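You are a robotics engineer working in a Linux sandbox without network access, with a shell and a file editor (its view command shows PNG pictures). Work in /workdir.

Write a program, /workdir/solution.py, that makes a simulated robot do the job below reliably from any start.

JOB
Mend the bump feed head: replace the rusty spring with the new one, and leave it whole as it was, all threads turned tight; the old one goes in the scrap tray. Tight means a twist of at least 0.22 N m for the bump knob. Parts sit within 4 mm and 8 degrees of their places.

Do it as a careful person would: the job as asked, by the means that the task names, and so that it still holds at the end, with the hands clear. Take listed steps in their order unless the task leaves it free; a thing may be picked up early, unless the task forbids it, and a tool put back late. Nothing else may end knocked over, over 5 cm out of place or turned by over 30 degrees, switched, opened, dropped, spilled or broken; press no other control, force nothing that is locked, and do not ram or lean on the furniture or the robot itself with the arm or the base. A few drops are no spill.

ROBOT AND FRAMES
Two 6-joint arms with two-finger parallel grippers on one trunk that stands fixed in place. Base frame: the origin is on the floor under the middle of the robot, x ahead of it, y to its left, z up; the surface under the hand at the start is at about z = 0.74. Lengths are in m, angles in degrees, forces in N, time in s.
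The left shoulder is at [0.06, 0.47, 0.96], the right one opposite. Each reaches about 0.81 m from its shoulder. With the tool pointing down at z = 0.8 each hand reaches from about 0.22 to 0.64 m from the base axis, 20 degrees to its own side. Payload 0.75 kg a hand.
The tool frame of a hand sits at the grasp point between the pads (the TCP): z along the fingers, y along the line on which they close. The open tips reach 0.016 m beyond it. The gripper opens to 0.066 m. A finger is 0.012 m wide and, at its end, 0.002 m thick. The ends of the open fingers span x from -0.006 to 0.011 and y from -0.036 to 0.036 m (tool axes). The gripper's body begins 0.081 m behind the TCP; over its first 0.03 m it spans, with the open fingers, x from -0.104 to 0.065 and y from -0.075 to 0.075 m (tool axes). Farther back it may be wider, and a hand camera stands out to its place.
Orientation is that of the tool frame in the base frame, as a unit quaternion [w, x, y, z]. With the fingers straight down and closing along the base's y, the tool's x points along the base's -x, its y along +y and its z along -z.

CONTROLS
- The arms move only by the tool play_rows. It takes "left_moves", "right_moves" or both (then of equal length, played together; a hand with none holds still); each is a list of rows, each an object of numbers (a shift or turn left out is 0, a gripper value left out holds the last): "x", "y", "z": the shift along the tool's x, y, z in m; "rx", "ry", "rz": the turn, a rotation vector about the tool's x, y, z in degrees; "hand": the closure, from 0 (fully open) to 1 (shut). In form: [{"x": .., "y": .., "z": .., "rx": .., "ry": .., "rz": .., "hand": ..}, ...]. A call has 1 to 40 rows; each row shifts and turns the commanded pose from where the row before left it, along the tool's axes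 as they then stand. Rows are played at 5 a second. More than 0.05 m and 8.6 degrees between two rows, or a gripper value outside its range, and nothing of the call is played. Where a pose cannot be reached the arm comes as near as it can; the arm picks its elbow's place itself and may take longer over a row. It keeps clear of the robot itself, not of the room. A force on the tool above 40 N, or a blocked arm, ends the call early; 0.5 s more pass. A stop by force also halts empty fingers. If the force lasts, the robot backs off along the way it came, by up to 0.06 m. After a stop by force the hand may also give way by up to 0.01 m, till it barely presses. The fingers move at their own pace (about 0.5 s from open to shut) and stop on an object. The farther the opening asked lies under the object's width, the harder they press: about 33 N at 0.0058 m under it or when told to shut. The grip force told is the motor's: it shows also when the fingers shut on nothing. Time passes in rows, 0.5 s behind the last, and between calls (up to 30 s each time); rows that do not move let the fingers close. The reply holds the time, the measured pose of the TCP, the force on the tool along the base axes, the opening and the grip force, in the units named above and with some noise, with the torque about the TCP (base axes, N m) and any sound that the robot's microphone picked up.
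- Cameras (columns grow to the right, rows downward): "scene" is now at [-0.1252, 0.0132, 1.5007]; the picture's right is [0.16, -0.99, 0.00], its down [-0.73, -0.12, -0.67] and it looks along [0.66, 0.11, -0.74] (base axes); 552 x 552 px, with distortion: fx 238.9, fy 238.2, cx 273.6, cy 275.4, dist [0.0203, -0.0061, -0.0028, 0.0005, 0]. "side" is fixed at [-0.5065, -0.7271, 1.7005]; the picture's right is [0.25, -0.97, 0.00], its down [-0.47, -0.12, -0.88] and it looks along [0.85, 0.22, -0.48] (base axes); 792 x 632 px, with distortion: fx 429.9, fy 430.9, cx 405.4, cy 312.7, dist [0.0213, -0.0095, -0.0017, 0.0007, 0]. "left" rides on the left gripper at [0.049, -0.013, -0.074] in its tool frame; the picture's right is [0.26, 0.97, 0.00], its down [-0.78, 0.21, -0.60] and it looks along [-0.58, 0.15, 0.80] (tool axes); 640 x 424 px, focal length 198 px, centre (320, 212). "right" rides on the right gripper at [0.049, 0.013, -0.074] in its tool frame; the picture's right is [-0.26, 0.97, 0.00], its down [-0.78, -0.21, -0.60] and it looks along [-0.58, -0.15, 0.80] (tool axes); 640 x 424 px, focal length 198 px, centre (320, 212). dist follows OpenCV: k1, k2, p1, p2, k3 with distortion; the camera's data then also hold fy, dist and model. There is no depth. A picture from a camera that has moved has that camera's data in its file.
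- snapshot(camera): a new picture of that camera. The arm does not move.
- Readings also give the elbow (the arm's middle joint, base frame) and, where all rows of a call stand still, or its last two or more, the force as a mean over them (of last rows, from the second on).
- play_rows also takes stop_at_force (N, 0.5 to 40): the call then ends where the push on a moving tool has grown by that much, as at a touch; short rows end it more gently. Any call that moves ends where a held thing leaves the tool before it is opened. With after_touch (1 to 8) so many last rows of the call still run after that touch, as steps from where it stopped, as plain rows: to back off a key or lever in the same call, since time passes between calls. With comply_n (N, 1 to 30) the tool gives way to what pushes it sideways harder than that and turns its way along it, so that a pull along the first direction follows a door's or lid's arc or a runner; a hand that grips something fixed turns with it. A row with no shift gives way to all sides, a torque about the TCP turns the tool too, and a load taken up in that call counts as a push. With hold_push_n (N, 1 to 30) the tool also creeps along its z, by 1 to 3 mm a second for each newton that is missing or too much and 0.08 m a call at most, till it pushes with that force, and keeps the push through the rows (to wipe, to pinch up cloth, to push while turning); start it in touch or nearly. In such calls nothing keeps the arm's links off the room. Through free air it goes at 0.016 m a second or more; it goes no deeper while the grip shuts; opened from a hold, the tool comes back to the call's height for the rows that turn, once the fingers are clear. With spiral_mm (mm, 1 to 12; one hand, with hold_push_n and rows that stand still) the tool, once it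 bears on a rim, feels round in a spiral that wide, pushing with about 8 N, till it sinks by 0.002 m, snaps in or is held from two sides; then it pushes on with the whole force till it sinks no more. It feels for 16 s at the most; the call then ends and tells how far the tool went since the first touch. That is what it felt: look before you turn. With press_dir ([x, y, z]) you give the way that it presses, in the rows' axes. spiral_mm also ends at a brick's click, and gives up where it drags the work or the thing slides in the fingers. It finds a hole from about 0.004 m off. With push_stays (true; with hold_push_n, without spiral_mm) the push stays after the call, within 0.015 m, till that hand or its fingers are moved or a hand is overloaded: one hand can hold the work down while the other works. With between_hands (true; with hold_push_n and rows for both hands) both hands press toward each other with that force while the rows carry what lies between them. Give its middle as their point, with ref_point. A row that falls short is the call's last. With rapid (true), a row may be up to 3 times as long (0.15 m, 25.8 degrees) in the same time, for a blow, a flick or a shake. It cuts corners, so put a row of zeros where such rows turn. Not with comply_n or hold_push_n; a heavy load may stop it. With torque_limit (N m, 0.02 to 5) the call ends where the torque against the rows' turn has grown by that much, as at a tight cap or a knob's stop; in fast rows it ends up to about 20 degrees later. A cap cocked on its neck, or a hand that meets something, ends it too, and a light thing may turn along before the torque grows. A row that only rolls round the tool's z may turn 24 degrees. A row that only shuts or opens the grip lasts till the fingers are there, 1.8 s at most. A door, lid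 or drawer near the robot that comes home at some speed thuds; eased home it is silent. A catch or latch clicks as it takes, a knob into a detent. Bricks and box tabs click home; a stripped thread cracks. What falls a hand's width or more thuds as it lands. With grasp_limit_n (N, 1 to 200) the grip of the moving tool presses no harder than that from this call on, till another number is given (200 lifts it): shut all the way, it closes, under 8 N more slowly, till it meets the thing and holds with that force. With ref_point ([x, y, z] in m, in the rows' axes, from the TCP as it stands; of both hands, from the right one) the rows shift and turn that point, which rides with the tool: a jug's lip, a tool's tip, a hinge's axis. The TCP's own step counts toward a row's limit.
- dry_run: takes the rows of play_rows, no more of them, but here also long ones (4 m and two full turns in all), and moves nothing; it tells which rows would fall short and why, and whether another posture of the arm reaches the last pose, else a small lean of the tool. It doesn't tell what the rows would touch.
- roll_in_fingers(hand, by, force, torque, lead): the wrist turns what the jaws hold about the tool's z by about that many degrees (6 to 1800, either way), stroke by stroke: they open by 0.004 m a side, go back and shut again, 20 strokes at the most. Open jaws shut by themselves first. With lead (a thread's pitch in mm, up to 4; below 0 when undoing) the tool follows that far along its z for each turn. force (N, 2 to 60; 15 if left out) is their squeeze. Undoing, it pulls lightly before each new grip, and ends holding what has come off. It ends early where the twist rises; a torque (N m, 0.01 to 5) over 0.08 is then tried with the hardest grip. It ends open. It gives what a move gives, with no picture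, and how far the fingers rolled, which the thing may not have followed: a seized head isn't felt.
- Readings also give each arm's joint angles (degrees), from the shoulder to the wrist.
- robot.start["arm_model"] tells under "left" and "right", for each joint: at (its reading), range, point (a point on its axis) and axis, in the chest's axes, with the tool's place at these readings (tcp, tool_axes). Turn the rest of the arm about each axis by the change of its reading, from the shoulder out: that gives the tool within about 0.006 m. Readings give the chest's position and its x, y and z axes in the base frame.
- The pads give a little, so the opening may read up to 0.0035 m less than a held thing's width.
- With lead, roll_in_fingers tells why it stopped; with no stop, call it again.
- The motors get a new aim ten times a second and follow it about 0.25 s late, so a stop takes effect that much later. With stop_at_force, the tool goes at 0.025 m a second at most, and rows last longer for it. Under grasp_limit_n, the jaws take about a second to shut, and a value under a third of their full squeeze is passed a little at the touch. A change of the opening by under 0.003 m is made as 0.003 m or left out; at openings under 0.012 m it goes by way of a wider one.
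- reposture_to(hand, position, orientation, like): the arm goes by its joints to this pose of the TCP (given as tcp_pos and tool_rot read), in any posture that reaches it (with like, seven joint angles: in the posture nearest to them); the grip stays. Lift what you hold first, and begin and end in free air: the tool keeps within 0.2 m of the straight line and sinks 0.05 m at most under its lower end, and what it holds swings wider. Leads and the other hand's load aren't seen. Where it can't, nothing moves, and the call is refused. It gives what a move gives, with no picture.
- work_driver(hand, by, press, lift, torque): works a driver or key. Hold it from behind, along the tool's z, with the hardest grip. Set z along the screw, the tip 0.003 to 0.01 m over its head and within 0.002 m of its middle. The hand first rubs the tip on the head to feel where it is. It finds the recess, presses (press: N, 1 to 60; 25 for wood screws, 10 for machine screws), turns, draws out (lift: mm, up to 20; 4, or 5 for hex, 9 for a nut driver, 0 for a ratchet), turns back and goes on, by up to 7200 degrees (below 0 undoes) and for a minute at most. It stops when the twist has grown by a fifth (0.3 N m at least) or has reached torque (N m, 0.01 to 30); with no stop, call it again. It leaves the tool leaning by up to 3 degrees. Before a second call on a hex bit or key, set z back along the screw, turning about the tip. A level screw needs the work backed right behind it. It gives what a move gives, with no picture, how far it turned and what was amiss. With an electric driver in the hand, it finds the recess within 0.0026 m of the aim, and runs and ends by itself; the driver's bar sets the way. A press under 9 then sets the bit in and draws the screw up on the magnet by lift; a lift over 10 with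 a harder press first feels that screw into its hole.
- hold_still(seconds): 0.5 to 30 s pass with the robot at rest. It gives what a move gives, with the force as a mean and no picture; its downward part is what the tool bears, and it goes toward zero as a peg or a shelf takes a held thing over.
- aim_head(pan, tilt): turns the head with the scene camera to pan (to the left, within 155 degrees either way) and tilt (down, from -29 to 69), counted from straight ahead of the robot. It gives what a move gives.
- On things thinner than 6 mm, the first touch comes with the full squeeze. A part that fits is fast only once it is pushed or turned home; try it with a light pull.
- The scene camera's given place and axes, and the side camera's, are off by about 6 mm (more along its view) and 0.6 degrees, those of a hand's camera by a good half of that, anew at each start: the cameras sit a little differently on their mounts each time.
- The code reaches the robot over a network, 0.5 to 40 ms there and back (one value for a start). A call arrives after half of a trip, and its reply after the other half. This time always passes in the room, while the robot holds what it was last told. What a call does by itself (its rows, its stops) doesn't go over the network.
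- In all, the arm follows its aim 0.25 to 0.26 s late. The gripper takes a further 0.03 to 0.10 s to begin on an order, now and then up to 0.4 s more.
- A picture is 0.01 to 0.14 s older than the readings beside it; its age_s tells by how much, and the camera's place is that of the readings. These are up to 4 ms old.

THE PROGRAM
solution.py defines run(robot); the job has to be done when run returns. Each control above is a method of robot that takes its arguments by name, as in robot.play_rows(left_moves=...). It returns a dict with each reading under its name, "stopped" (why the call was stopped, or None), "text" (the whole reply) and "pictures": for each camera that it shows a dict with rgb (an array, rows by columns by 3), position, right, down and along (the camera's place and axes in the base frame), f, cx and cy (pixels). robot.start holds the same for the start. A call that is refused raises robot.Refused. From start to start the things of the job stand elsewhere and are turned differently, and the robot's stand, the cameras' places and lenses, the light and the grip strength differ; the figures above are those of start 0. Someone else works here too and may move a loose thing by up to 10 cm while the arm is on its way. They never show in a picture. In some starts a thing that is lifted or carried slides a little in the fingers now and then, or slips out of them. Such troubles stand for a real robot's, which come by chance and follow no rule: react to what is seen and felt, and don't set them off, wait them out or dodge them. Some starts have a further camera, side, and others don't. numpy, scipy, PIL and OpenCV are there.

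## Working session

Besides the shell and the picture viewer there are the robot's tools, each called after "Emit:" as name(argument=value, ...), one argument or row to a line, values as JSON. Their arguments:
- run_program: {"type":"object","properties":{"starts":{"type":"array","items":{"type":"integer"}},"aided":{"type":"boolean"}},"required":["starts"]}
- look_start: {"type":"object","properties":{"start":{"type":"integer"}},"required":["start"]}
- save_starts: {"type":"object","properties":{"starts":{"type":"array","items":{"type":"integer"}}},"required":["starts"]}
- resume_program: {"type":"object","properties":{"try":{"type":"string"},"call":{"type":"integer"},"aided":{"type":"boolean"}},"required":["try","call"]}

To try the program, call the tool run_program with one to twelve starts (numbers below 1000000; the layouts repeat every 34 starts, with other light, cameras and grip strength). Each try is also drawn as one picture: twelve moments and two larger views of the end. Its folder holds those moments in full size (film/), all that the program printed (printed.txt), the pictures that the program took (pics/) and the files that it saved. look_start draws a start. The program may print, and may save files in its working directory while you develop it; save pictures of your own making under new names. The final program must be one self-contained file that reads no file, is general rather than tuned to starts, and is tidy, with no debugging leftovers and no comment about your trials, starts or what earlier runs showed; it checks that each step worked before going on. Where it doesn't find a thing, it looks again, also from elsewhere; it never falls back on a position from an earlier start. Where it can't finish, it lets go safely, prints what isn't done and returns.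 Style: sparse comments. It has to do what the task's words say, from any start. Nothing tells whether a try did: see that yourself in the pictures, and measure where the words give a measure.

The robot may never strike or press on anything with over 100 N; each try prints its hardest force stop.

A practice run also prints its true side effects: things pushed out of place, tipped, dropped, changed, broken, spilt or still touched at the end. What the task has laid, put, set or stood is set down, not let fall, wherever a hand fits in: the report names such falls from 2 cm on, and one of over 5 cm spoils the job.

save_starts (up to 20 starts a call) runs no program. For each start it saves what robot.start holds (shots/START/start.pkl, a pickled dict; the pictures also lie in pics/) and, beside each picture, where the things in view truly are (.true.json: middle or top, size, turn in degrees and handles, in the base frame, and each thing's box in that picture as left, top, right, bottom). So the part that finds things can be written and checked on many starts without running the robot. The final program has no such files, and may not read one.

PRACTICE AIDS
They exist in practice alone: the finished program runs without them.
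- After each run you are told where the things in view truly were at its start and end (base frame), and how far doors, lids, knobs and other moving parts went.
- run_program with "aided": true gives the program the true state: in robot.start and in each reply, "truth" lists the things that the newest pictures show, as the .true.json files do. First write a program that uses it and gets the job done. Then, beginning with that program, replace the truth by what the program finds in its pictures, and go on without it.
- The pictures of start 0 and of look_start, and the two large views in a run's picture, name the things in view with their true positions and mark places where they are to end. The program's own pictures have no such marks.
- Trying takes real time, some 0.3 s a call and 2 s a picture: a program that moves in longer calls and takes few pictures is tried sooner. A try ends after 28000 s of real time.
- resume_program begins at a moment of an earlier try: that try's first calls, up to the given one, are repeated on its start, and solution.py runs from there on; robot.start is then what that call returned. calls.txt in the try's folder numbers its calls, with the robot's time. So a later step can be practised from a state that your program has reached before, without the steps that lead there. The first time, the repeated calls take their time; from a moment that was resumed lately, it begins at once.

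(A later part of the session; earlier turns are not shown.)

Emit:
run_program(
  starts=[65,66,67,68,69,70,71,72,73,74,75,76],
  aided=true,
)

```text
start 65: the program ran to its end; ended at 571 s after 429 calls; force stops 3, the hardest at 42 N; side effects: none; picture: runs/024_start65/film.png
truly, at the start (base frame, m): new spring middle [0.529, 0.285, 0.753], turned -131.0 degrees; head cover middle [0.47, 0.18, 0.812], turned -90.0 degrees; bump knob middle [0.47, 0.18, 0.841], turned -90.0 degrees; scrap tray top [0.49, -0.07, 0.744], turned -90.0 degrees; scrap tray middle [0.49, -0.07, 0.751], turned -90.0 degrees
truly, at the end (base frame, m): new spring middle [0.47, 0.179, 0.787], turned -140.0 degrees; head cover middle [0.47, 0.18, 0.812], turned -89.0 degrees; bump knob middle [0.47, 0.18, 0.841], turned 113.0 degrees; rusty spring middle [0.482, -0.065, 0.757], turned -123.0 degrees; scrap tray top [0.49, -0.07, 0.744], turned -90.0 degrees; hose coupler middle [0.32, 0.775, 0.765], turned -90.0 degrees
[18 22s] head [454.9 174.3] left {'tray': ('[  19.1 -252.3]', 90), 'spring': ('[ 64.2 102.3]', 0)}
[26 40s] MISHAP the fingers did not close on the knob
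[38 52s] MISHAP the fingers did not close on the knob
[51 66s] MISHAP the fingers did not close on the knob
[108 168s] STOP stopped in row 3 (left hand): the force on the tool passed its limit at 40 N (the readings are from  
[108 168s] MISHAP the left arm was stopped
[111 170s] STOP stopped in row 3 (left hand): the force on the tool passed its limit at 42 N (the readings are from  
[111 170s] MISHAP the left arm was stopped
[114 172s] STOP stopped in row 3 (left hand): the force on the tool passed its limit at 42 N (the readings are from  
[114 172s] MISHAP the left arm was stopped
[116 174s] MISHAP the knob has slipped out of the fingers
[260 352s] MISHAP the fingers do not get round the ring
[429 571s] DONE
[429 571s] real 608 cpu 35

start 66: the program ran to its end; ended at 515 s after 374 calls; force stops 0; side effects: none; picture: runs/024_start66/film.png
truly, at the start (base frame, m): new spring middle [0.285, -0.01, 0.753], turned -165.0 degrees; head cover middle [0.37, 0.13, 0.812], turned -90.0 degrees; bump knob middle [0.37, 0.13, 0.841], turned -90.0 degrees; scrap tray top [0.39, -0.12, 0.744], turned -90.0 degrees; scrap tray middle [0.39, -0.12, 0.751], turned -90.0 degrees; leaflet middle [0.638, 0.068, 0.873], turned -100.0 degrees
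truly, at the end (base frame, m): head cover middle [0.37, 0.13, 0.812], turned -91.0 degrees; bump knob middle [0.37, 0.13, 0.841], turned 104.0 degrees; rusty spring middle [0.392, -0.118, 0.757], turned -112.0 degrees; scrap tray top [0.39, -0.12, 0.744], turned -90.0 degrees; scrap tray middle [0.39, -0.12, 0.751], turned -90.0 degrees
[18 22s] head [359.  127.3] left {'tray': ('[   5.  -253.3]', 84), 'spring': ('[ -95.5 -134.8]', 0)}
[374 515s] DONE
[374 515s] real 535 cpu 31

start 67: the program ran to its end; ended at 518 s after 378 calls; force stops 0; side effects: none; picture: runs/024_start67/film.png
truly, at the start (base frame, m): new spring middle [0.364, 0.372, 0.753], turned 26.0 degrees; wound spool middle [0.37, 0.23, 0.805], turned -90.0 degrees; head cover middle [0.37, 0.23, 0.812], turned -90.0 degrees; bump knob middle [0.37, 0.23, 0.841], turned -90.0 degrees; scrap tray top [0.314, 0.037, 0.744], turned -82.0 degrees; scrap tray middle [0.314, 0.037, 0.751], turned -82.0 degrees; leaflet middle [0.651, 0.219, 0.873], turned -85.0 degrees
truly, at the end (base frame, m): new spring middle [0.37, 0.231, 0.787], turned 4.0 degrees; wound spool middle [0.37, 0.23, 0.805], turned -89.0 degrees; head cover middle [0.37, 0.23, 0.812], turned -91.0 degrees; bump knob middle [0.37, 0.23, 0.841], turned 125.0 degrees; rusty spring middle [0.314, 0.04, 0.757], turned -112.0 degrees; scrap tray top [0.314, 0.037, 0.744], turned -82.0 degrees; leaflet middle [0.651, 0.219, 0.873], turned -85.0 degrees
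[21 30s] head [353.  205.9] left {'tray': ('[ -35.  -197.9]', 102), 'spring': ('[-18.9 140.8]', 0)}
[378 518s] DONE
[378 518s] real 558 cpu 31

start 68: the program ran to its end; ended at 544 s after 403 calls; force stops 0; side effects: none; picture: runs/024_start68/film.png
truly, at the start (base frame, m): new spring middle [0.308, 0.045, 0.753], turned 14.0 degrees; head cover middle [0.42, 0.08, 0.812], turned -90.0 degrees; bump knob middle [0.42, 0.08, 0.841], turned -90.0 degrees; scrap tray top [0.44, -0.17, 0.744], turned -90.0 degrees; scrap tray middle [0.44, -0.17, 0.751], turned -90.0 degrees; leaflet middle [0.634, 0.032, 0.873], turned -99.0 degrees
truly, at the end (base frame, m): new spring middle [0.42, 0.078, 0.787], turned 27.0 degrees; head cover middle [0.42, 0.08, 0.812], turned -88.0 degrees; bump knob middle [0.42, 0.08, 0.841], turned 120.0 degrees; rusty spring middle [0.441, -0.168, 0.757], turned -65.0 degrees; scrap tray top [0.44, -0.17, 0.744], turned -90.0 degrees; hose coupler middle [0.27, 0.675, 0.765], turned -90.0 degrees; scrap tray middle [0.44, -0.17, 0.751], turned -90.0 degrees; nozzle cap middle [0.345, 0.7, 0.748], turned -90.0 degrees
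[18 23s] head [410.1  93.1] left {'tray': ('[  31.9 -251.1]', 96), 'spring': ('[-114.2  -38.1]', 0)}
[403 544s] DONE
[403 544s] real 589 cpu 34

start 69: the program ran to its end; ended at 517 s after 388 calls; force stops 0; side effects: none; picture: runs/024_start69/film.png
truly, at the start (base frame, m): new spring middle [0.324, 0.281, 0.753], turned 113.0 degrees; head cover middle [0.37, 0.18, 0.812], turned -90.0 degrees; bump knob middle [0.37, 0.18, 0.841], turned -90.0 degrees; scrap tray top [0.39, -0.07, 0.744], turned -90.0 degrees; scrap tray middle [0.39, -0.07, 0.751], turned -90.0 degrees; leaflet middle [0.643, 0.121, 0.873], turned -90.0 degrees
truly, at the end (base frame, m): new spring middle [0.37, 0.179, 0.787], turned 105.0 degrees; head cover middle [0.37, 0.18, 0.812], turned -92.0 degrees; bump knob middle [0.37, 0.18, 0.841], turned 105.0 degrees; rusty spring middle [0.393, -0.07, 0.757], turned -123.0 degrees; scrap tray top [0.39, -0.07, 0.744], turned -90.0 degrees; scrap tray middle [0.39, -0.07, 0.751], turned -90.0 degrees
[18 23s] head [373.5 186.5] left {'tray': ('[  22.5 -250.5]', 90), 'spring': ('[-45.  101.6]', 0)}
[388 517s] DONE
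[388 517s] real 531 cpu 31

start 70: the program ran to its end; ended at 647 s after 457 calls; force stops 0; side effects: none; picture: runs/024_start70/film.png
truly, at the start (base frame, m): new spring middle [0.315, -0.104, 0.753], turned -65.0 degrees; head cover middle [0.47, 0.08, 0.812], turned -90.0 degrees; bump knob middle [0.47, 0.08, 0.841], turned -90.0 degrees; scrap tray top [0.495, -0.05, 0.744], turned -19.0 degrees; scrap tray middle [0.495, -0.05, 0.751], turned -19.0 degrees; leaflet middle [0.701, -0.025, 0.873], turned -86.0 degrees
truly, at the end (base frame, m): new spring middle [0.47, 0.078, 0.787], turned -73.0 degrees; head cover middle [0.47, 0.08, 0.812], turned -85.0 degrees; bump knob middle [0.47, 0.08, 0.841], turned 111.0 degrees; rusty spring middle [0.468, -0.051, 0.757], turned -154.0 degrees; scrap tray top [0.495, -0.05, 0.744], turned -19.0 degrees; hose coupler middle [0.32, 0.675, 0.765], turned -90.0 degrees; nozzle cap middle [0.395, 0.7, 0.748], turned -90.0 degrees
[18 24s] head [482.8 101.1] left {'tray': ('[  33.2 -127.1]', 162), 'spring': ('[-146.6 -195.1]', 0)}
[243 353s] MISHAP the spring is not where it was
[251 370s] MISHAP the spring is not where it was
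[457 647s] DONE
[457 647s] real 670 cpu 42

start 71: the program ran to its end; ended at 546 s after 389 calls; force stops 0; side effects: none; picture: runs/024_start71/film.png
truly, at the start (base frame, m): new spring middle [0.448, -0.006, 0.753], turned 73.0 degrees; head cover middle [0.37, 0.08, 0.812], turned -90.0 degrees; bump knob middle [0.37, 0.08, 0.841], turned -90.0 degrees; scrap tray top [0.39, -0.17, 0.744], turned -90.0 degrees; scrap tray middle [0.39, -0.17, 0.751], turned -90.0 degrees; leaflet middle [0.616, 0.01, 0.873], turned -100.0 degrees
truly, at the end (base frame, m): head cover middle [0.37, 0.08, 0.812], turned -89.0 degrees; bump knob middle [0.37, 0.08, 0.841], turned 126.0 degrees; rusty spring middle [0.39, -0.167, 0.757], turned -122.0 degrees; scrap tray top [0.39, -0.17, 0.744], turned -90.0 degrees; scrap tray middle [0.39, -0.17, 0.751], turned -90.0 degrees
[18 24s] head [375.1  69.9] left {'tray': ('[  26.9 -251.9]', 90), 'spring': ('[ 80.  -85.1]', 0)}
[389 546s] DONE
[389 546s] real 577 cpu 33

start 72: the program ran to its end; ended at 518 s after 377 calls; force stops 0; side effects: none; picture: runs/024_start72/film.png
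truly, at the start (base frame, m): new spring middle [0.369, 0.234, 0.753], turned -176.0 degrees; head cover middle [0.47, 0.13, 0.812], turned -90.0 degrees; bump knob middle [0.47, 0.13, 0.841], turned -90.0 degrees; scrap tray top [0.49, -0.12, 0.744], turned -90.0 degrees; scrap tray middle [0.49, -0.12, 0.751], turned -90.0 degrees; leaflet middle [0.724, 0.1, 0.873], turned -94.0 degrees
truly, at the end (base frame, m): new spring middle [0.47, 0.13, 0.787], turned -177.0 degrees; head cover middle [0.47, 0.13, 0.812], turned -90.0 degrees; bump knob middle [0.47, 0.13, 0.841], turned 111.0 degrees; rusty spring middle [0.492, -0.119, 0.757], turned -127.0 degrees; scrap tray top [0.49, -0.12, 0.744], turned -90.0 degrees; hose coupler middle [0.32, 0.725, 0.765], turned -90.0 degrees; scrap tray middle [0.49, -0.12, 0.751], turned -90.0 degrees; nozzle cap middle [0.395, 0.75, 0.748], turned -90.0 degrees
[18 23s] head [452.4 136.9] left {'tray': ('[  35.6 -250.9]', 90), 'spring': ('[-105.8   99.4]', 0)}
[377 518s] DONE
[377 518s] real 538 cpu 31

start 73: the program ran to its end; ended at 545 s after 402 calls; force stops 0; side effects: none; picture: runs/024_start73/film.png
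truly, at the start (base frame, m): new spring middle [0.312, 0.134, 0.753], turned 141.0 degrees; wound spool middle [0.42, 0.23, 0.805], turned -90.0 degrees; head cover middle [0.42, 0.23, 0.812], turned -90.0 degrees; bump knob middle [0.42, 0.23, 0.841], turned -90.0 degrees; scrap tray top [0.44, -0.02, 0.744], turned -90.0 degrees; scrap tray middle [0.44, -0.02, 0.751], turned -90.0 degrees; leaflet middle [0.67, 0.33, 0.873], turned -75.0 degrees
truly, at the end (base frame, m): head cover middle [0.42, 0.23, 0.812], turned -89.0 degrees; bump knob middle [0.42, 0.23, 0.841], turned 120.0 degrees; rusty spring middle [0.432, -0.017, 0.757], turned -41.0 degrees; scrap tray top [0.44, -0.02, 0.744], turned -90.0 degrees; leaflet middle [0.67, 0.33, 0.873], turned -75.0 degrees
[18 23s] head [416.7 226.2] left {'tray': ('[  19.3 -252.2]', 90), 'spring': ('[-109.1  -96.1]', 0)}
[262 355s] MISHAP the spool has slipped out of the fingers
[262 355s] STOP stopped in row 6 (left hand): the held thing left the tool; the commanded pose is now the measured o ['heard: thud']
[402 545s] DONE
[402 545s] real 560 cpu 35

start 74: the program ran to its end; ended at 521 s after 379 calls; force stops 0; side effects: none; picture: runs/024_start74/film.png
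truly, at the start (base frame, m): new spring middle [0.294, 0.148, 0.753], turned -173.0 degrees; wound spool middle [0.42, 0.18, 0.805], turned -90.0 degrees; head cover middle [0.42, 0.18, 0.812], turned -90.0 degrees; bump knob middle [0.42, 0.18, 0.841], turned -90.0 degrees; scrap tray top [0.44, -0.07, 0.744], turned -90.0 degrees; scrap tray middle [0.44, -0.07, 0.751], turned -90.0 degrees; leaflet middle [0.676, 0.13, 0.873], turned -102.0 degrees
truly, at the end (base frame, m): head cover middle [0.42, 0.18, 0.812], turned -90.0 degrees; bump knob middle [0.42, 0.18, 0.841], turned 114.0 degrees; rusty spring middle [0.441, -0.069, 0.757], turned -125.0 degrees; scrap tray top [0.44, -0.07, 0.744], turned -90.0 degrees
[18 23s] head [433.2 186.4] left {'tray': ('[  10.8 -252.4]', 90), 'spring': ('[-127.9  -26.4]', 0)}
[379 521s] DONE
[379 521s] real 535 cpu 31

start 75: the program ran to its end; ended at 523 s after 387 calls; force stops 0; side effects: none; picture: runs/024_start75/film.png
truly, at the start (base frame, m): new spring middle [0.485, 0.02, 0.753], turned -45.0 degrees; head cover middle [0.42, 0.13, 0.812], turned -90.0 degrees; bump knob middle [0.42, 0.13, 0.841], turned -90.0 degrees; scrap tray top [0.347, -0.063, 0.744], turned -110.0 degrees; scrap tray middle [0.347, -0.063, 0.751], turned -110.0 degrees
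truly, at the end (base frame, m): head cover middle [0.42, 0.13, 0.812], turned -95.0 degrees; bump knob middle [0.42, 0.13, 0.841], turned 128.0 degrees; rusty spring middle [0.348, -0.032, 0.757], turned -106.0 degrees; scrap tray top [0.347, -0.063, 0.744], turned -110.0 degrees; hose coupler middle [0.27, 0.725, 0.765], turned -90.0 degrees; scrap tray middle [0.347, -0.063, 0.751], turned -110.0 degrees; nozzle cap middle [0.345, 0.75, 0.748], turned -90.0 degrees
[18 24s] head [409.3 137. ] left {'tray': ('[ -63.3 -197. ]', 72), 'spring': ('[  69.  -109.9]', 0)}
[109 171s] MISHAP the spool has slipped out of the fingers
[109 171s] STOP stopped in row 11 (left hand): the held thing left the tool; the commanded pose is now the measured  
[387 523s] DONE
[387 523s] real 525 cpu 31

start 76: the program ran to its end; ended at 554 s after 400 calls; force stops 0; side effects: none; picture: runs/024_start76/film.png
truly, at the start (base frame, m): new spring middle [0.366, -0.085, 0.753], turned -67.0 degrees; head cover middle [0.42, 0.03, 0.812], turned -90.0 degrees; bump knob middle [0.42, 0.03, 0.841], turned -90.0 degrees; scrap tray top [0.44, -0.22, 0.744], turned -90.0 degrees; scrap tray middle [0.44, -0.22, 0.751], turned -90.0 degrees; leaflet middle [0.672, 0.096, 0.873], turned -74.0 degrees
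truly, at the end (base frame, m): wound spool middle [0.419, 0.03, 0.805], turned -92.0 degrees; head cover middle [0.42, 0.03, 0.812], turned -88.0 degrees; bump knob middle [0.42, 0.03, 0.841], turned 125.0 degrees; rusty spring middle [0.444, -0.218, 0.757], turned -134.0 degrees; scrap tray top [0.44, -0.22, 0.744], turned -90.0 degrees; hose coupler middle [0.27, 0.625, 0.765], turned -90.0 degrees; scrap tray middle [0.44, -0.22, 0.751], turned -90.0 degrees; nozzle cap middle [0.345, 0.65, 0.748], turned -90.0 degrees
[18 23s] head [416.7  22. ] left {'tray': ('[  27.3 -250. ]', 90), 'spring': ('[ -51.5 -117.1]', 0)}
[400 554s] DONE
[400 554s] real 574 cpu 33
```

```bash
cd /workdir; mkdir -p bak/024 && cp dev/*.py bak/024; python3 dig.py 024 | cut -c1-700; awk '$1>=18 && $1<=60' runs/024_start65/log.txt | grep -v CAND | cut -c1-190
```

```text
65 | 18:s0 fit spring q0.0 d0 t0; 26:MISHAP the fingers did not close on the knob; 30:s1 fit knob q0.19 d7 t0; 38:MISHAP the fingers did not close on the knob; 42:s1 fit knob q0.15 d8 t0; 51:MISHAP the fingers did not close on the knob; 55:s1 fit knob q0.23 d9 t0; snap@4; 100:s1 fit knob q0.33 d0 t0; 104:bears.step Fz32; 106:s1 fit knob q0.28 d2 t0; 107:travel.go Fz23; 108:STOP stopped in row 3 (left hand): the force on the tool passed its li; 108:MISHAP the left arm was stopped; 109:s1 fit knob q0.24 d2 t0; 110:travel.go Fz32; 111:STOP stopped in row 3 (left hand): the force on the tool passed its li; 111:MISHAP the left arm was stopped; 112:s1 fit knob q0.28 d2 t1; 113:travel.go Fz27; 114:
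66 | 18:s0 fit spring q0.0 d0 t0; 146:s5 fit old spring q0.44 d1 t0; 279:s10 fit cover q0.48 d1 t1; snap@19 | Tz 0.28 0.55
67 | 150:s5 fit old spring q0.45 d2 t0; 169:s7 fit spring q0.58 d5 t0; 200:MOVED thrust ring 56; 208:grasp touch 16; 211:TILT thrust ring 37 z109; 290:s10 fit cover q0.43 d2 t0; 297:s10 fit cover q0.46 d1 t0; snap@20 | Tz 0.2 0.82
68 | 18:s0 fit spring q0.42 d2 t0; 153:s5 fit old spring q0.49 d1 t0; 164:MOVED rusty spring 63; 218:s7 fit spring q0.56 d3 t5; 274:s9 retry; 276:TILT thrust ring 15 z73; 311:s10 fit cover q0.45 d1 t0; snap@25 | Tz 0.15 0.54
69 | 290:s10 fit cover q0.47 d1 t1; 297:s10 fit cover q0.49 d0 t0; snap@27 | Tz 0.47 0.5 0.49 0.74
70 | 18:s0 fit spring q0.0 d0 t0; 161:s5 fit old spring q0.45 d1 t0; 182:MOVED rusty spring 60; 225:s7 fit spring q0.68 d5 t0; 228:s7 fit spring q0.6 d7 t0; 240:s7 fit spring q0.67 d5 t1; 243:s7 fit spring q0.28 d4 t0; 243:MISHAP the spring is not where it was; 251:s7 fit spring q0.24 d3 t0; 251:MISHAP the spring is not where it was; 262:s7 fit spring q0.51 d7 t0; 267:s7 fit spring q0.41 d2 t1; 273:s7 fit spring q0.43 d1 t2; 290:s7 fit spring q0.47 d3 t3; 361:s10 fit cover q0.39 d4 t0; 367:s10 fit cover q0.47 d1 t1; snap@27 | Tz 0.47 0.51 0.53
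71 | 296:s10 fit cover q0.47 d1 t0; 303:s10 fit cover q0.47 d0 t0; snap@24 | Tz 0.41 0.69
72 | 279:s10 fit cover q0.44 d2 t0; 286:s10 fit cover q0.47 d1 t0; snap@17 | Tz 0.22 0.53
73 | 150:s5 fit old spring q0.38 d2 t0; 161:MOVED rusty spring 57; 162:s6 fit old spring q0.64 d6 t0; 262:MOVED wound spool 29; 262:MISHAP the spool has slipped out of the fingers; 262:heard: thud']; 262:STOP stopped in row 6 (left hand): the held thing left the tool; the c; 307:s10 fit cover q0.48 d1 t0; 314:s10 fit cover q0.49 d1 t0; snap@25 | Tz 0.42 0.38 0.56
74 | 211:s7 fit spring q0.84 d1 t4; 282:s10 fit cover q0.49 d2 t1; snap@26 | Tz 0.15 0.57
75 | 18:s0 fit spring q0.4 d2 t0; 109:MISHAP the spool has slipped out of the fingers; 109:STOP stopped in row 11 (left hand): the held thing left the tool; the ; 161:s7 fit spring q0.5 d6 t0; 177:s7 fit spring q0.43 d2 t1; 189:s7 fit spring q0.47 d1 t0; 292:s10 fit cover q0.44 d1 t0; 299:s10 fit cover q0.47 d1 t0; snap@24 | Tz 0.15 0.64
76 | 91:s2 fit cover q0.19 d1 t0; 119:TILT thrust ring 29 z71; 121:s4 fit ring q0.33 d2 t2; 129:s4 fit ring q0.48 d1 t13; 196:MOVED new spring 14; 198:MOVED new spring 35; 200:s7 fit spring q0.67 d5 t0; 307:s10 fit cover q0.49 d1 t0; snap@25 | Tz 0.23 0.73
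  18    22  LOOK l True 0.75 274 [-1.3  2.8 -0.3  0.1  0.  -0. ]
  18    22  FIT spring 0.0 0 from [ 61.1 103.7   0. ] to [ 61.1 103.7   0. ] tilt 0.0
  18    22  FIT spring 0.0 0 from [ 61.1 103.7   0. ] to [ 61.1 103.7   0. ] tilt 0.0
  18    22  FIT spring 0.69 38 from [ 61.1 103.7   0. ] to [ 64.2 102.3   0.1] tilt 0.0
  18    22  FIT spring 0.53 107 from [ 61.1 103.7   0. ] to [ 62.2 103.8  -0. ] tilt 0.1
  18    22  FIT spring 0.54 106 from [ 61.1 103.7   0. ] to [ 61.2 104.3  -0.2] tilt 0.2
  18    22  FIT spring 0.7 106 from [ 61.1 103.7   0. ] to [ 61.9 104.   -0. ] tilt 0.2
  18    22  FIT spring 0.3 108 from [161.1 157.7   0. ] to [172.9 158.1   2. ] tilt 0.1
  18    22  FIT spring 0.25 107 from [161.1 157.7   0. ] to [172.8 162.5   2.8] tilt 0.1
  18    22  FIT spring 0.18 71 from [161.1 157.7   0. ] to [168.8 157.8   1.4] tilt 0.0
  18    22  FIT spring 0.25 107 from [161.1 157.7   0. ] to [173.9 159.6   1.5] tilt 0.1
  18    22  FIT spring 0.22 107 from [161.1 157.7   0. ] to [156.6 155.5  -0.6] tilt 0.2
  18    22  FIT spring 0.17 107 from [161.1 157.7   0. ] to [157.7 155.8  -0.4] tilt 0.1
  18    22  FIT spring 0.32 107 from [155.1 257.7   0. ] to [167.6 253.9   1.2] tilt 0.0
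  18    22  FIT spring 0.19 108 from [155.1 257.7   0. ] to [152.8 258.2  -0.2] tilt 0.0
  18    22  FIT spring 0.0 0 from [155.1 257.7   0. ] to [155.1 257.7   0. ] tilt 0.0
  18    22  FIT spring 0.26 107 from [155.1 257.7   0. ] to [150.6 252.5  -0.9] tilt 0.2
  18    22  FIT spring 0.0 0 from [155.1 257.7   0. ] to [155.1 257.7   0. ] tilt 0.0
  18    22  FIT spring 0.0 0 from [155.1 257.7   0. ] to [155.1 257.7   0. ] tilt 0.0
  18    22  FIT spring 0.34 108 from [159.1 287.7   0. ] to [159.7 287.9   0.1] tilt 0.0
  18    22  FIT spring 0.31 107 from [159.1 287.7   0. ] to [160.7 287.   -0. ] tilt 0.0
  18    22  FIT spring 0.0 0 from [159.1 287.7   0. ] to [159.1 287.7   0. ] tilt 0.0
  18    22  FIT spring 0.25 107 from [159.1 287.7   0. ] to [161.1 289.6   0.5] tilt 0.0
  18    22  FIT spring 0.0 0 from [159.1 287.7   0. ] to [159.1 287.7   0. ] tilt 0.0
  18    22  FIT spring 0.0 0 from [159.1 287.7   0. ] to [159.1 287.7   0. ] tilt 0.0
  18    22  FIT spring 0.35 107 from [165.1 117.7   0. ] to [167.1 125.3   1.6] tilt 0.1
  18    22  FIT spring 0.29 108 from [165.1 117.7   0. ] to [167.4 124.5   1.5] tilt 0.1
  18    22  FIT spring 0.33 107 from [165.1 117.7   0. ] to [166.  126.8   1.5] tilt 0.1
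  18    22  FIT spring 0.2 107 from [165.1 117.7   0. ] to [166.  114.4  -0.1] tilt 0.0
  18    22  FIT spring 0.18 108 from [165.1 117.7   0. ] to [174.  128.7   1.9] tilt 0.1
  18    22  FIT spring 0.15 107 from [165.1 117.7   0. ] to [159.7 118.   -0.5] tilt 0.1
  18    22  FIT spring 0.42 107 from [157.1 219.7   0. ] to [161.3 224.    1.5] tilt 0.1
  18    22  FIT spring 0.32 108 from [157.1 219.7   0. ] to [161.2 222.9   1.2] tilt 0.1
  18    22  FIT spring 0.0 0 from [157.1 219.7   0. ] to [157.1 219.7   0. ] tilt 0.0
  18    22  FIT spring 0.23 107 from [157.1 219.7   0. ] to [151.8 218.4  -0.6] tilt 0.1
  18    22  FIT spring 0.0 0 from [157.1 219.7   0. ] to [157.1 219.7   0. ] tilt 0.0
  18    22  FIT spring 0.0 0 from [157.1 219.7   0. ] to [157.1 219.7   0. ] tilt 0.0
  18    22 # head [454.9 174.3] left {'tray': ('[  19.1 -252.3]', 90), 'spring': ('[ 64.2 102.3]', 0)}
  18    22 ===== 1 taking the knob out
  19    33    l travel.go 8 p [ -0.1   0.5 143.6] e [-0.1  0.5  0.6] F [ 2 -1  3] Tz -0.11 gap 66.1   
  20    33  LOOK l True 0.75 206 [-1.9 -0.4 -0.   0.1 -0.   0.1]
  20    33  FIT knob 0.74 84 from [ 0.  0. 89.] to [ 0.5  0.2 88.8] tilt 0.7
  21    34    l draw.set_gap 2 p [ -1.9  -0.  143.4] e [-0.2  0.7 -0.3] F [ 1 -1  0] Tz 0.02 gap 66.1   
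  22    35    l take_off.draw 4 p [  0.1  -0.1 126.6] e [ 0.1 -0.1  1.1] F [ 1 -2  2] Tz -0.05 gap 66.1   
  23    36    l draw.grasp 4 p [  1.4  -0.2 109.7] e [ 1.4 -0.2  2.2] F [ 1 -1  3] Tz 0.02 gap 66.1   
  24    38    l grasp.settle 2 p [  1.5   0.2 108.6] e [1.5 0.2 1.1] F [10 -6 -1] Tz -0.02 gap 66.1   
  25    38    l grasp.settle 1 p [  0.3   0.5 106.2] e [ 0.3  0.5 -1.3] F [11 -7 -3] Tz 0.07 gap 66.1   
  26    40    l close_on.set_gap 2 p [ -1.8  -3.1 106.1] e [-2.1 -3.6 -0.1] F [ 3 -4 -1] Tz -0.11 gap 51.0   
  26    40 # MISHAP the fingers did not close on the knob
  27    41    l release.set_gap 2 p [ -1.5  -2.6 106.1] e [0.3 0.5 0. ] F [ 1 -1  0] Tz -0.01 gap 66.1   
  28    42    l empty_hands.release 6 p [ -1.2  -2.7 149.1] e [ 0.2 -0.  -2.1] F [ 1  0 -4] Tz -0.08 gap 66.1   
  29    44    l travel.go 5 p [-18.   12.7 259.5] e [ 0.9  0.  -0.5] F [ 0  0 -4] Tz 0.04 gap 66.1   
  30    44  LOOK l True 0.57 409 [ 0.1 -0.3 -0.1 -0.  -0.1  0. ]
  30    44  FIT knob 0.19 50 from [169.1 105.7   0. ] to [176.2 104.5   0.6] tilt 0.1
  31    46    l travel.go 6 p [ -1.2   0.1 143.9] e [-1.2  0.1  1.4] F [ 1 -1  2] Tz 0.07 gap 66.1   
  32    46  LOOK l True 0.52 313 [-0.6 -0.2 -0.1  0.1 -0.   0. ]
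  32    46  FIT knob 0.71 84 from [ 0.  0. 89.] to [ 0.5  0.1 88.8] tilt 1.1
  33    47    l travel.go 2 p [  0.5  -1.1 142.9] e [ 0.5 -1.1 -0.1] F [-8  5  0] Tz 0.06 gap 66.1   
  34    47  LOOK l True 0.75 204 [-0.2 -0.1  0.   0.  -0.   0. ]
  34    47  FIT knob 0.7 84 from [ 0.  0. 89.] to [ 0.5  0.1 88.8] tilt 1.2
  35    48    l draw.set_gap 2 p [  1.   -0.7 142.9] e [ 0.4  0.5 -0.1] F [2 0 0] Tz -0.05 gap 66.1   
  36    49    l take_off.draw 4 p [  1.3   1.3 125.8] e [1.3 1.3 0.3] F [1 0 2] Tz 0.07 gap 66.1   
  37    51    l draw.grasp 4 p [  0.1  -0.2 108.1] e [ 0.1 -0.2  0.6] F [2 0 2] Tz -0.09 gap 66.1   
  38    52    l close_on.set_gap 2 p [ -2.1  -3.1 107.5] e [-2.2 -2.9 -0.6] F [ 5 -5  1] Tz 0.11 gap 51.0   
  38    52 # MISHAP the fingers did not close on the knob
  39    54    l release.set_gap 2 p [ -1.9  -2.6 107.5] e [ 0.2  0.5 -0. ] F [ 1  0 -1] Tz -0.03 gap 66.1   
  40    55    l empty_hands.release 6 p [ -2.4  -2.4 150. ] e [-0.5  0.2 -2.5] F [ 1  0 -5] Tz -0.11 gap 66.1   
  41    57    l travel.go 5 p [-19.2  11.6 259.2] e [-0.3 -1.1 -0.8] F [ 0 -2 -5] Tz -0.07 gap 66.1   
  42    57  LOOK l True 0.59 406 [-0.  -0.3  0.  -0.  -0.  -0. ]
  42    57  FIT knob 0.15 53 from [169.1 105.7   0. ] to [175.5 109.8   0.8] tilt 0.1
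  43    59    l travel.go 6 p [ -0.6   1.2 143.3] e [-0.6  1.2  0.8] F [0 0 2] Tz -0.1 gap 66.1   
  44    59  LOOK l True 0.53 322 [ 0.6 -0.8  0.   0.1 -0.1 -0. ]
  44    59  FIT knob 0.81 84 from [ 0.  0. 89.] to [ 0.2  0.  88.8] tilt 0.8
  45    60    l travel.go 2 p [ -0.2  -1.1 142.8] e [-0.2 -1.1 -0.2] F [-9  6  1] Tz -0.12 gap 66.1   
  46    60  LOOK l True 0.75 216 [ 0.5 -0.5 -0.2  0.1 -0.   0. ]
  46    60  FIT knob 0.79 84 from [ 0.  0. 89.] to [ 0.1  0.1 89. ] tilt 0.5
  47    61    l draw.set_gap 2 p [  0.8  -0.9 142.8] e [0.8 0.2 0.2] F [ 4 -2 -1] Tz -0.03 gap 66.1   
  48    62    l take_off.draw 4 p [  0.9  -0.3 126.8] e [ 0.9 -0.3  1.3] F [ 1 -2  2] Tz 0.09 gap 66.1   
  49    64    l draw.grasp 4 p [  1.   -1.9 108.1] e [ 1.  -1.9  0.6] F [ 0 -1  3] Tz 0.08 gap 66.1   
  50    64    l grasp.settle 2 p [  0.4   0.4 106.6] e [ 0.4  0.4 -0.9] F [10 -7 -3] Tz 0.01 gap 66.1   
  51    66    l close_on.set_gap 2 p [ -0.6  -3.5 106.1] e [-1.  -3.9 -0.6] F [-2  0  1] Tz 0.03 gap 51.0   
  51    66 # MISHAP the fingers did not close on the knob
  52    67    l release.set_gap 2 p [ -0.   -3.3 106.1] e [0.5 0.3 0. ] F [ 2 -1 -1] Tz -0.04 gap 66.1   
  53    69    l empty_hands.release 6 p [ -0.1  -3.3 150.2] e [-0.  -0.  -0.9] F [ 1  0 -4] Tz -0.07 gap 66.1   
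  54    70    l travel.go 5 p [-18.9  13.1 258.6] e [ 0.   0.4 -1.4] F [ 1 -2 -3] Tz 0.08 gap 66.1   
  55    70  LOOK l True 0.57 409 [ 0.  -0.1 -0.  -0.  -0.  -0. ]
  55    70  FIT knob 0.23 53 from [169.1 105.7   0. ] to [176.2 110.4   0.9] tilt 0.1
  56    72    l travel.go 6 p [ -1.4  -0.8 141.4] e [-1.4 -0.8 -1.1] F [-1  0  2] Tz 0.08 gap 66.1   
  57    72  LOOK l True 0.53 308 [-0.6  1.4  0.   0.  -0.  -0. ]
  57    72  FIT knob 0.72 85 from [ 0.  0. 89.] to [ 0.3 -0.6 88.7] tilt 1.0
  58    73    l travel.go 2 p [  0.8  -1.1 143.7] e [ 0.8 -1.1  0.7] F [-10   6   0] Tz 0.08 gap 66.1   
  59    73  LOOK l True 0.75 201 [-0.5  0.8 -0.1 -0.   0.   0. ]
  59    73  FIT knob 0.74 84 from [ 0.  0. 89.] to [ 0.3 -0.6 88.6] tilt 0.9
  60    74    l draw.set_gap 2 p [  1.3  -0.5 144. ] e [0.5 0.8 0.4] F [ 2 -1  0] Tz -0.05 gap 66.1   
```

```bash
cd /workdir && awk '$1>=60 && $1<=135' runs/024_start65/log.txt | grep -v CAND | grep -v "FIT knob 0.[0-3].*0. \] to" | cut -c1-230; ls runs/024_start65/o0[2-6]*
```

```text
  60    74    l draw.set_gap 2 p [  1.3  -0.5 144. ] e [0.5 0.8 0.4] F [ 2 -1  0] Tz -0.05 gap 66.1   
  61    76    l take_off.draw 4 p [ -0.   -0.4 126.8] e [-0.  -0.4  1.3] F [1 0 3] Tz 0.02 gap 66.1   
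  62    77    l draw.grasp 4 p [  0.2  -0.4 109. ] e [ 0.2 -0.4  1.5] F [ 2 -1  2] Tz 0.03 gap 66.1   
  63    79    l close_on.set_gap 2 p [ -3.3  -2.6 108.7] e [-3.5 -2.2 -0.3] F [ 2 -3  1] Tz 0.12 gap 44.7   ['heard: pop']
  64    81    l unscrew.spin 9 p [ -2.1   1.4 109. ] e [-5.4  1.1 -0.5] F [-4  2  4] Tz -0.13 gap 44.7 foot 89.4  ['heard: snap']
  65    82    l regrip.set_gap 2 p [ -1.6   1.6 109. ] e [0.5 0.3 0. ] F [-4  3 -1] Tz 0.02 gap 65.8   
  66    86    l regrip.spin 14 p [ -1.8   1.8 109.5] e [ 0.9 -0.4  0.5] F [ 4 -3  0] Tz 0.07 gap 65.8   
  67    86    l regrip.settle 2 p [  1.1   1.4 109.2] e [1.1 1.4 1. ] F [ 9 -7 -4] Tz 0.04 gap 65.8   
  68    88    l close_on.set_gap 2 p [  1.    0.3 109.4] e [-0.1 -1.   0.2] F [ 3 -2  1] Tz 0.01 gap 43.5   
  69    91    l unscrew.spin 14 p [  0.4  -2.4 109.6] e [-1.3 -2.9 -0.8] F [-1 -1 -4] Tz -0.11 gap 43.5 foot 89.9  
  70    92    l regrip.set_gap 2 p [  1.2  -3.2 109.6] e [ 0.8 -0.8  0. ] F [ 7 -5 -1] Tz 0.07 gap 65.5   
  71    96    l regrip.spin 14 p [  0.6  -2.  110.4] e [ 0.8 -0.5  0.8] F [ 0  0 -1] Tz 0.05 gap 65.5   
  72    96    l regrip.settle 1 p [ -0.8  -0.  108.2] e [-0.8 -0.  -1.2] F [ 7 -4  0] Tz 0.06 gap 65.5   
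  73    98    l close_on.set_gap 2 p [ -1.1   0.3 108.6] e [-0.3  0.4  0.3] F [1 0 0] Tz -0.02 gap 44.1   
  74   101    l unscrew.spin 14 p [ -0.9  -1.  109.5] e [-0.8 -0.1  0.1] F [-3  2 -3] Tz -0.1 gap 44.1 foot 91.9  
  75   102    l regrip.set_gap 2 p [ -0.8  -1.4 109.6] e [ 0.1 -0.4  0.1] F [ 0  1 -1] Tz 0.08 gap 66.1   
  76   106    l regrip.spin 14 p [ -0.4  -0.3 110.8] e [ 1.1 -0.2  1.2] F [ 1 -1  0] Tz 0.07 gap 66.1   
  77   108    l close_on.set_gap 2 p [  0.    0.7 110.6] e [ 0.5  1.  -0.1] F [0 0 0] Tz -0.17 gap 44.4   
  78   111    l unscrew.spin 14 p [ -0.3  -1.5 111.1] e [-0.5 -0.3 -0.9] F [ 0  1 -2] Tz -0.07 gap 44.4 foot 92.6  
  79   112    l regrip.set_gap 2 p [  0.7  -2.6 111. ] e [ 1.  -1.1 -0.1] F [ 7 -5 -1] Tz 0.04 gap 66.1   
  80   115    l regrip.spin 14 p [ -0.4  -0.8 111.7] e [ 0.4 -0.2  0.6] F [ 2 -1 -1] Tz 0.04 gap 66.1   
  81   117    l close_on.set_gap 2 p [  0.4   0.3 111.5] e [ 0.9  1.1 -0.1] F [1 0 0] Tz -0.03 gap 43.5   
  82   120    l unscrew.spin 14 p [ -0.3  -1.9 112.1] e [-0.6 -0.2 -0.8] F [2 0 0] Tz -0.08 gap 43.5 foot 93.9  
  83   121    l regrip.set_gap 2 p [ -0.4  -2.2 112.2] e [-0.  -0.3  0.1] F [ 0 -1 -2] Tz 0.04 gap 66.1   
  84   125    l regrip.spin 14 p [ -0.6  -0.7 112.8] e [0.4 0.3 0.7] F [ 1  0 -1] Tz 0.1 gap 66.1   
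  85   126    l close_on.set_gap 2 p [ -0.2   0.2 113. ] e [0.4 0.9 0.2] F [0 0 0] Tz 0.01 gap 44.7   
  86   130    l unscrew.spin 14 p [ -0.6  -1.7 113.5] e [-0.8 -0.2 -0.5] F [ 0  0 -4] Tz -0.15 gap 44.7 foot 95.0  
  87   130    l pull.step 2 p [ -0.7  -1.6 113.6] e [-0.8 -0.1 -3. ] F [ -2   2 -14] Tz -0.09 gap 44.7 foot 95.1  
  88   132    l regrip.set_gap 2 p [ -0.7  -2.  113.9] e [-0.  -0.4  0.3] F [ 0  0 -1] Tz 0.01 gap 65.5   
  89   135    l regrip.spin 14 p [ -1.4  -0.6 114.2] e [-0.1  0.   0.6] F [-1  0 -2] Tz 0.1 gap 65.5   
  90   136    l close_on.set_gap 2 p [ -0.3   0.6 114. ] e [ 1.1  1.3 -0.2] F [ 4 -2  0] Tz 0.01 gap 44.1   
  91   140    l unscrew.spin 14 p [ -0.3  -1.1 115. ] e [ 0.4  0.4 -0.3] F [ 3 -1  0] Tz -0.1 gap 43.8 foot 96.7  
  92   141    l pull.step 2 p [ -0.4  -1.1 115.1] e [ 0.3  0.4 -2.9] F [ -2   1 -11] Tz -0.1 gap 43.8 foot 96.8  
  93   142    l regrip.set_gap 2 p [ -0.3  -1.6 115.3] e [ 0.1 -0.5  0.2] F [ 4 -3 -1] Tz 0.03 gap 65.8   
  94   145    l regrip.spin 14 p [ -0.8  -0.5 116.1] e [ 0.2 -0.2  1. ] F [-1  0 -3] Tz 0.07 gap 65.8   
  95   147    l close_on.set_gap 2 p [ -1.    0.3 116.3] e [-0.2  0.8  0.2] F [-4  2  0] Tz 0.01 gap 43.8   
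  96   150    l unscrew.spin 14 p [ -0.6  -1.  117.4] e [-0.5  0.3  0.1] F [ 2 -2  0] Tz -0.14 gap 43.8 foot 98.0  
  97   151       TRUTH bump knob [0.471, 0.18, 0.854] yaw 166.0 tilt 1 [0.842, 0.866]
  97   151    l pull.step 2 p [ -0.   -1.5 121.8] e [ 0.1 -0.1  1.9] F [ 0 -1 -4] Tz -0.08 gap 43.8 foot 102.4  
  98   152       TRUTH bump knob [0.47, 0.18, 0.861] yaw 166.0 tilt 1 [0.849, 0.874]
  98   152    l lift_out.step 2 p [ -0.5  -0.7 129.3] e [-0.1 -0.4  1.5] F [ 0 -1 -6] Tz 0.04 gap 43.8 foot 109.9  
  99   153       TRUTH bump knob [0.471, 0.18, 0.868] yaw 166.0 tilt 1 [0.856, 0.881]
  99   153    l lift_out.step 2 p [ -0.1  -0.8 136.3] e [ 0.3 -1.3  3. ] F [ 2 -3 -4] Tz 0.07 gap 43.8 foot 116.9  
 100   153  LOOK l True 0.76 187 [ 4.1  1.2 -0.2  0.1  0.3 -0. ]
 100   153  FIT knob 0.33 59 from [  5.5  -2.  116.8] to [  5.6  -1.6 116.6] tilt 0.4
 100   153  FIT knob 0.49 55 from [  5.5  -2.  116.8] to [  2.1  -0.5 119.5] tilt 0.7
 101   154    l travel.go 1 p [  4.3   0.3 136.6] e [-0.1  0.5  0.4] F [ 2 -2 -3] Tz 0.02 gap 43.8 foot 119.9  
 102   156       TRUTH bump knob [0.473, 0.179, 0.871] yaw 7.0 tilt 0 [0.86, 0.883]
 102   156    l go.spin 7 p [ -0.1  -1.4 139.2] e [0.6 0.7 2.8] F [ 0  0 -4] Tz 0.06 gap 43.8 foot 122.5  
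 103   159       TRUTH bump knob [0.363, 0.264, 0.752] yaw 4.0 tilt 0 [0.74, 0.763]
 103   159    l travel.go 10 p [-108.2   81.1   36. ] e [ 1.5 -0.2  5.3] F [-4  0 15] Tz 0.11 gap 44.1 foot 19.3  
 104   160    l bears.step 3 p [-108.    81.    35.9] e [ 1.8 -0.3 13.2] F [-7  4 32] Tz -0.06 gap 44.1 foot 19.2  
 105   164       TRUTH bump knob [0.365, 0.266, 0.797] yaw 4.0 tilt 0 [0.786, 0.809]
 105   164    l set_down.step 15 p [-106.2   82.7   82.5] e [1.8 1.7 1.6] F [-1 -1 -5] Tz -0.02 gap 44.1 foot 65.8  
 106   164  LOOK l True 0.81 326 [ 0.4  3.4  1.5  0.2 -0.1  0.2]
 106   164  FIT knob 0.28 56 from [-104.    86.2   67.4] to [-105.7   87.    66.9] tilt 0.5
 106   164  FIT knob 0.3 64 from [-104.    86.2   67.4] to [-106.9   86.9   59.5] tilt 0.7
 107   167       TRUTH bump knob [0.306, 0.244, 0.752] yaw -4.0 tilt 0 [0.74, 0.763]
 107   167    l travel.go 12 p [-167.1   65.    38.3] e [-1.3 -0.6  7.6] F [-4  4 23] Tz 0.09 gap 44.1 foot 21.5  
 108   168       TRUTH bump knob [0.308, 0.243, 0.752] yaw -4.0 tilt 0 [0.74, 0.763]
 108   168    l bears.step 3 p [-165.3   63.5   38.4] e [0. 0. 0.] F [-2  2  2] Tz 0.01 gap 44.1 foot 21.7 stopped in row 3 (left hand): the force on the tool passed its limit at 40 N (the readings are from after the stop); the co
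 108   168 # STOP stopped in row 3 (left hand): the force on the tool passed its limit at 40 N (the readings are from  
 108   168 # MISHAP the left arm was stopped
 109   168  LOOK l True 0.76 240 [-0.7  2.1  1.1  0.   0.5 -0.3]
 109   168  FIT knob 0.24 60 from [-162.6   65.4   22.5] to [-163.2   66.5   21.6] tilt 0.3
 109   168  FIT knob 0.29 63 from [-162.6   65.4   22.5] to [-166.3   66.5   18.2] tilt 0.9
 110   169    l travel.go 1 p [-165.1   64.8   39.3] e [ 0.7 -0.9  8.5] F [-8 10 32] Tz -0.23 gap 43.8 foot 22.6  
 111   170       TRUTH bump knob [0.311, 0.239, 0.752] yaw -4.0 tilt 0 [0.74, 0.763]
 111   170    l bears.step 3 p [-162.9   62.3   39.2] e [0. 0. 0.] F [-2  3  0] Tz -0.01 gap 43.8 foot 22.5 stopped in row 3 (left hand): the force on the tool passed its limit at 42 N (the readings are from after the stop); the c
 111   170 # STOP stopped in row 3 (left hand): the force on the tool passed its limit at 42 N (the readings are from  
 111   170 # MISHAP the left arm was stopped
 112   170  LOOK l True 0.79 233 [-0.4  0.7  0.4 -0.1  0.2 -0.1]
 112   170  FIT knob 0.28 61 from [-159.5   62.4   22.9] to [-160.1   63.5   21.6] tilt 1.1
 112   170  FIT knob 0.29 63 from [-159.5   62.4   22.9] to [-162.4   63.3   15.7] tilt 3.1
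 113   171    l travel.go 1 p [-162.8   62.5   39.5] e [ 3.  -3.2  8.8] F [-6  7 27] Tz -0.17 gap 43.8 foot 22.8  
 114   172    l bears.step 3 p [-162.2   61.6   39.7] e [0. 0. 0.] F [-3  3  1] Tz -0.04 gap 43.8 foot 23.0 stopped in row 3 (left hand): the force on the tool passed its limit at 42 N (the readings are from after the stop); the c
 114   172 # STOP stopped in row 3 (left hand): the force on the tool passed its limit at 42 N (the readings are from  
 114   172 # MISHAP the left arm was stopped
 115   172  LOOK l True 0.76 242 [-0.3  0.2  0.3 -0.   0.1 -0.1]
 115   172  FIT knob 0.3 61 from [-158.5   61.5   23. ] to [-159.2   62.6   22.4] tilt 1.5
 115   172  FIT knob 0.27 63 from [-158.5   61.5   23. ] to [-161.7   62.8   15.4] tilt 0.4
 116   174       TRUTH bump knob [0.313, 0.237, 0.751] yaw -7.0 tilt 0 [0.74, 0.763]
 116   174 # MISHAP the knob has slipped out of the fingers
 116   174    l travel.go 2 p [-159.5   59.7   44.2] e [ 6.3 -5.9 13.5] F [-3  3 35] Tz 0.02 gap 37.7   
 117   175       TRUTH bump knob [0.304, 0.221, 0.752] yaw -7.0 tilt 0 [0.74, 0.763]
 117   175    l release.set_gap 2 p [-156.7   56.9   48.2] e [ 2.8 -2.8  4. ] F [ 2 -1  5] Tz -0.01 gap 55.7   
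 118   177    l empty_hands.release 6 p [-157.5   57.4   93.3] e [-0.9  0.5  0.1] F [ 0  0 -5] Tz 0.04 gap 55.7   
 119   179    l travel.go 7 p [-174.4   76.   259.4] e [-1.2  1.7 -0.6] F [-1 -2 -4] Tz 0.1 gap 55.7   
 120   179  LOOK l True 0.76 500 [ 0.7 -0.7  1.2 -0.  -0.3  0.1]
 120   179  FIT knob 0.83 87 from [-164.9   45.7    0. ] to [-166.6   45.    -0.4] tilt 0.3
 120   179 ===== 2 taking the cover out
 121   181    l travel.go 8 p [ -1.9  -3.1 130.4] e [-2.7 -2.6 -2. ] F [-8  6  0] Tz -0.02 gap 55.7   
 122   181  LOOK l True 0.71 299 [-0.2 -0.3 -0.1  0.  -0.1  0. ]
 122   181  FIT cover 0.73 201 from [ 0.   0.  58.3] to [ 0.  -0.  58.2] tilt 0.1
 123   183    l draw.set_gap 2 p [ -1.6  -3.2 130.2] e [0.9 0.  0.1] F [ 2 -2 -1] Tz -0.08 gap 65.8   
 124   184    l take_off.draw 4 p [  1.7   0.2 106.6] e [0.9 0.7 0.3] F [ 0 -1  4] Tz -0.06 gap 65.8   
 125   185    l draw.grasp 4 p [ 2.1 -0.8 92.7] e [ 1.3 -0.2  4.4] F [1 2 9] Tz -0.01 gap 65.8   
 126   187    l close_on.set_gap 2 p [-0.3 -4.6 92.9] e [-2.5 -3.8  0.2] F [-2  2  0] Tz 0.0 gap 51.0   
 127   188    l pull.step 2 p [-0.4 -4.4 93. ] e [-2.6 -3.6 -2.4] F [ -3   0 -10] Tz -0.02 gap 51.0 foot 58.4  
 128   188    l pull.step 1 p [-0.6 -4.4 93.1] e [-2.7 -3.6 -4.9] F [ -6   2 -13] Tz -0.06 gap 51.0 foot 58.5  
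 129   189       TRUTH head cover [0.471, 0.181, 0.819] yaw -90.0 tilt 0 [0.805, 0.833]
 129   189    l pull.step 1 p [  1.4  -3.6 100.3] e [-0.7 -2.8 -0.2] F [-1  0 -5] Tz -0.03 gap 51.0 foot 65.8  ['heard: pop']
 130   190       TRUTH head cover [0.471, 0.18, 0.825] yaw -90.0 tilt 0 [0.811, 0.839]
 130   190    l lift_out.step 2 p [  0.7  -4.1 106.1] e [ 0.2 -0.  -0.3] F [ 1  1 -5] Tz -0.03 gap 51.0 foot 71.5  
 131   191       TRUTH head cover [0.471, 0.18, 0.834] yaw -90.0 tilt 0 [0.819, 0.848]
 131   191    l lift_out.step 3 p [  0.6  -4.1 114.9] e [ 0.6  0.2 -1. ] F [ 0  0 -5] Tz -0.08 gap 51.0 foot 80.4  
 132   193       TRUTH head cover [0.47, 0.18, 0.849] yaw -90.0 tilt 0 [0.835, 0.863]
 132   193    l lift_out.step 5 p [  0.4  -4.5 130.6] e [ 0.8  0.1 -0.7] F [ 0  0 -6] Tz 0.03 gap 51.0 foot 96.0  
 133   194       TRUTH head cover [0.47, 0.18, 0.868] yaw -90.0 tilt 0 [0.854, 0.882]
 133   194    l lift_out.step 6 p [ -0.2  -4.2 149.7] e [ 0.5  0.5 -1. ] F [ 1  0 -5] Tz 0.04 gap 51.0 foot 115.1  
 134   194  LOOK l True 0.8 106 [ 0.1 -0.2 -0.3  0.   0.  -0. ]
 134   194  FIT cover 0.78 193 from [  0.7   0.7 115. ] to [  0.1   0.3 114.9] tilt 0.3
 134   194  FIT cover 0.78 193 from [  0.7   0.7 115. ] to [  0.1   0.3 114.9] tilt 0.3
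 135   198       TRUTH head cover [0.37, 0.307, 0.767] yaw -80.0 tilt 0 [0.753, 0.781]
 135   198    l travel.go 12 p [-97.  125.8  48.2] e [ 0.9  0.2 -0.5] F [ 1 -1  3] Tz 0.04 gap 51.0 foot 13.5  
runs/024_start65/o020.jpg
runs/024_start65/o030.jpg
runs/024_start65/o032.jpg
runs/024_start65/o034.jpg
runs/024_start65/o042.jpg
runs/024_start65/o044.jpg
runs/024_start65/o046.jpg
runs/024_start65/o055.jpg
runs/024_start65/o057.jpg
runs/024_start65/o059.jpg
```

```bash
cd /workdir && cat mk.py | head -20; python3 mk.py v/m.png 2 0.7 runs/024_start65/o020.jpg runs/024_start65/o100.jpg runs/024_start65/o106.jpg runs/024_start65/o109.jpg
```

```text
import sys,cv2,numpy as np,os
# usage: mk.py out ncols scale [crop=x0,y0,x1,y1] [rot] files...
out,nc,sc=sys.argv[1],int(sys.argv[2]),float(sys.argv[3])
fs=sys.argv[4:]; crop=None; rot=False
while fs[0].startswith('crop=') or fs[0]=='rot':
    if fs[0]=='rot': rot=True
    else: crop=[int(a) for a in fs[0][5:].split(',')]
    fs=fs[1:]
ims=[]
for f in fs:
    im=cv2.imread(f)
    if crop: im=im[crop[1]:crop[3],crop[0]:crop[2]]
    if rot: im=im[::-1,::-1].copy()
    im=cv2.resize(im,None,fx=sc,fy=sc,interpolation=cv2.INTER_CUBIC if sc>1 else cv2.INTER_AREA)
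    cv2.putText(im,os.path.basename(f)[:-4],(4,16),0,0.55,(0,255,255),2)
    ims.append(im)
H=max(i.shape[0] for i in ims); W=max(i.shape[1] for i in ims)
ims=[cv2.copyMakeBorder(i,0,H-i.shape[0],0,W-i.shape[1],cv2.BORDER_CONSTANT) for i in ims]
while len(ims)%nc: ims.append(np.zeros_like(ims[0]))
cv2.imwrite(out,np.vstack([np.hstack(ims[i:i+nc]) for i in range(0,len(ims),nc)]))
```

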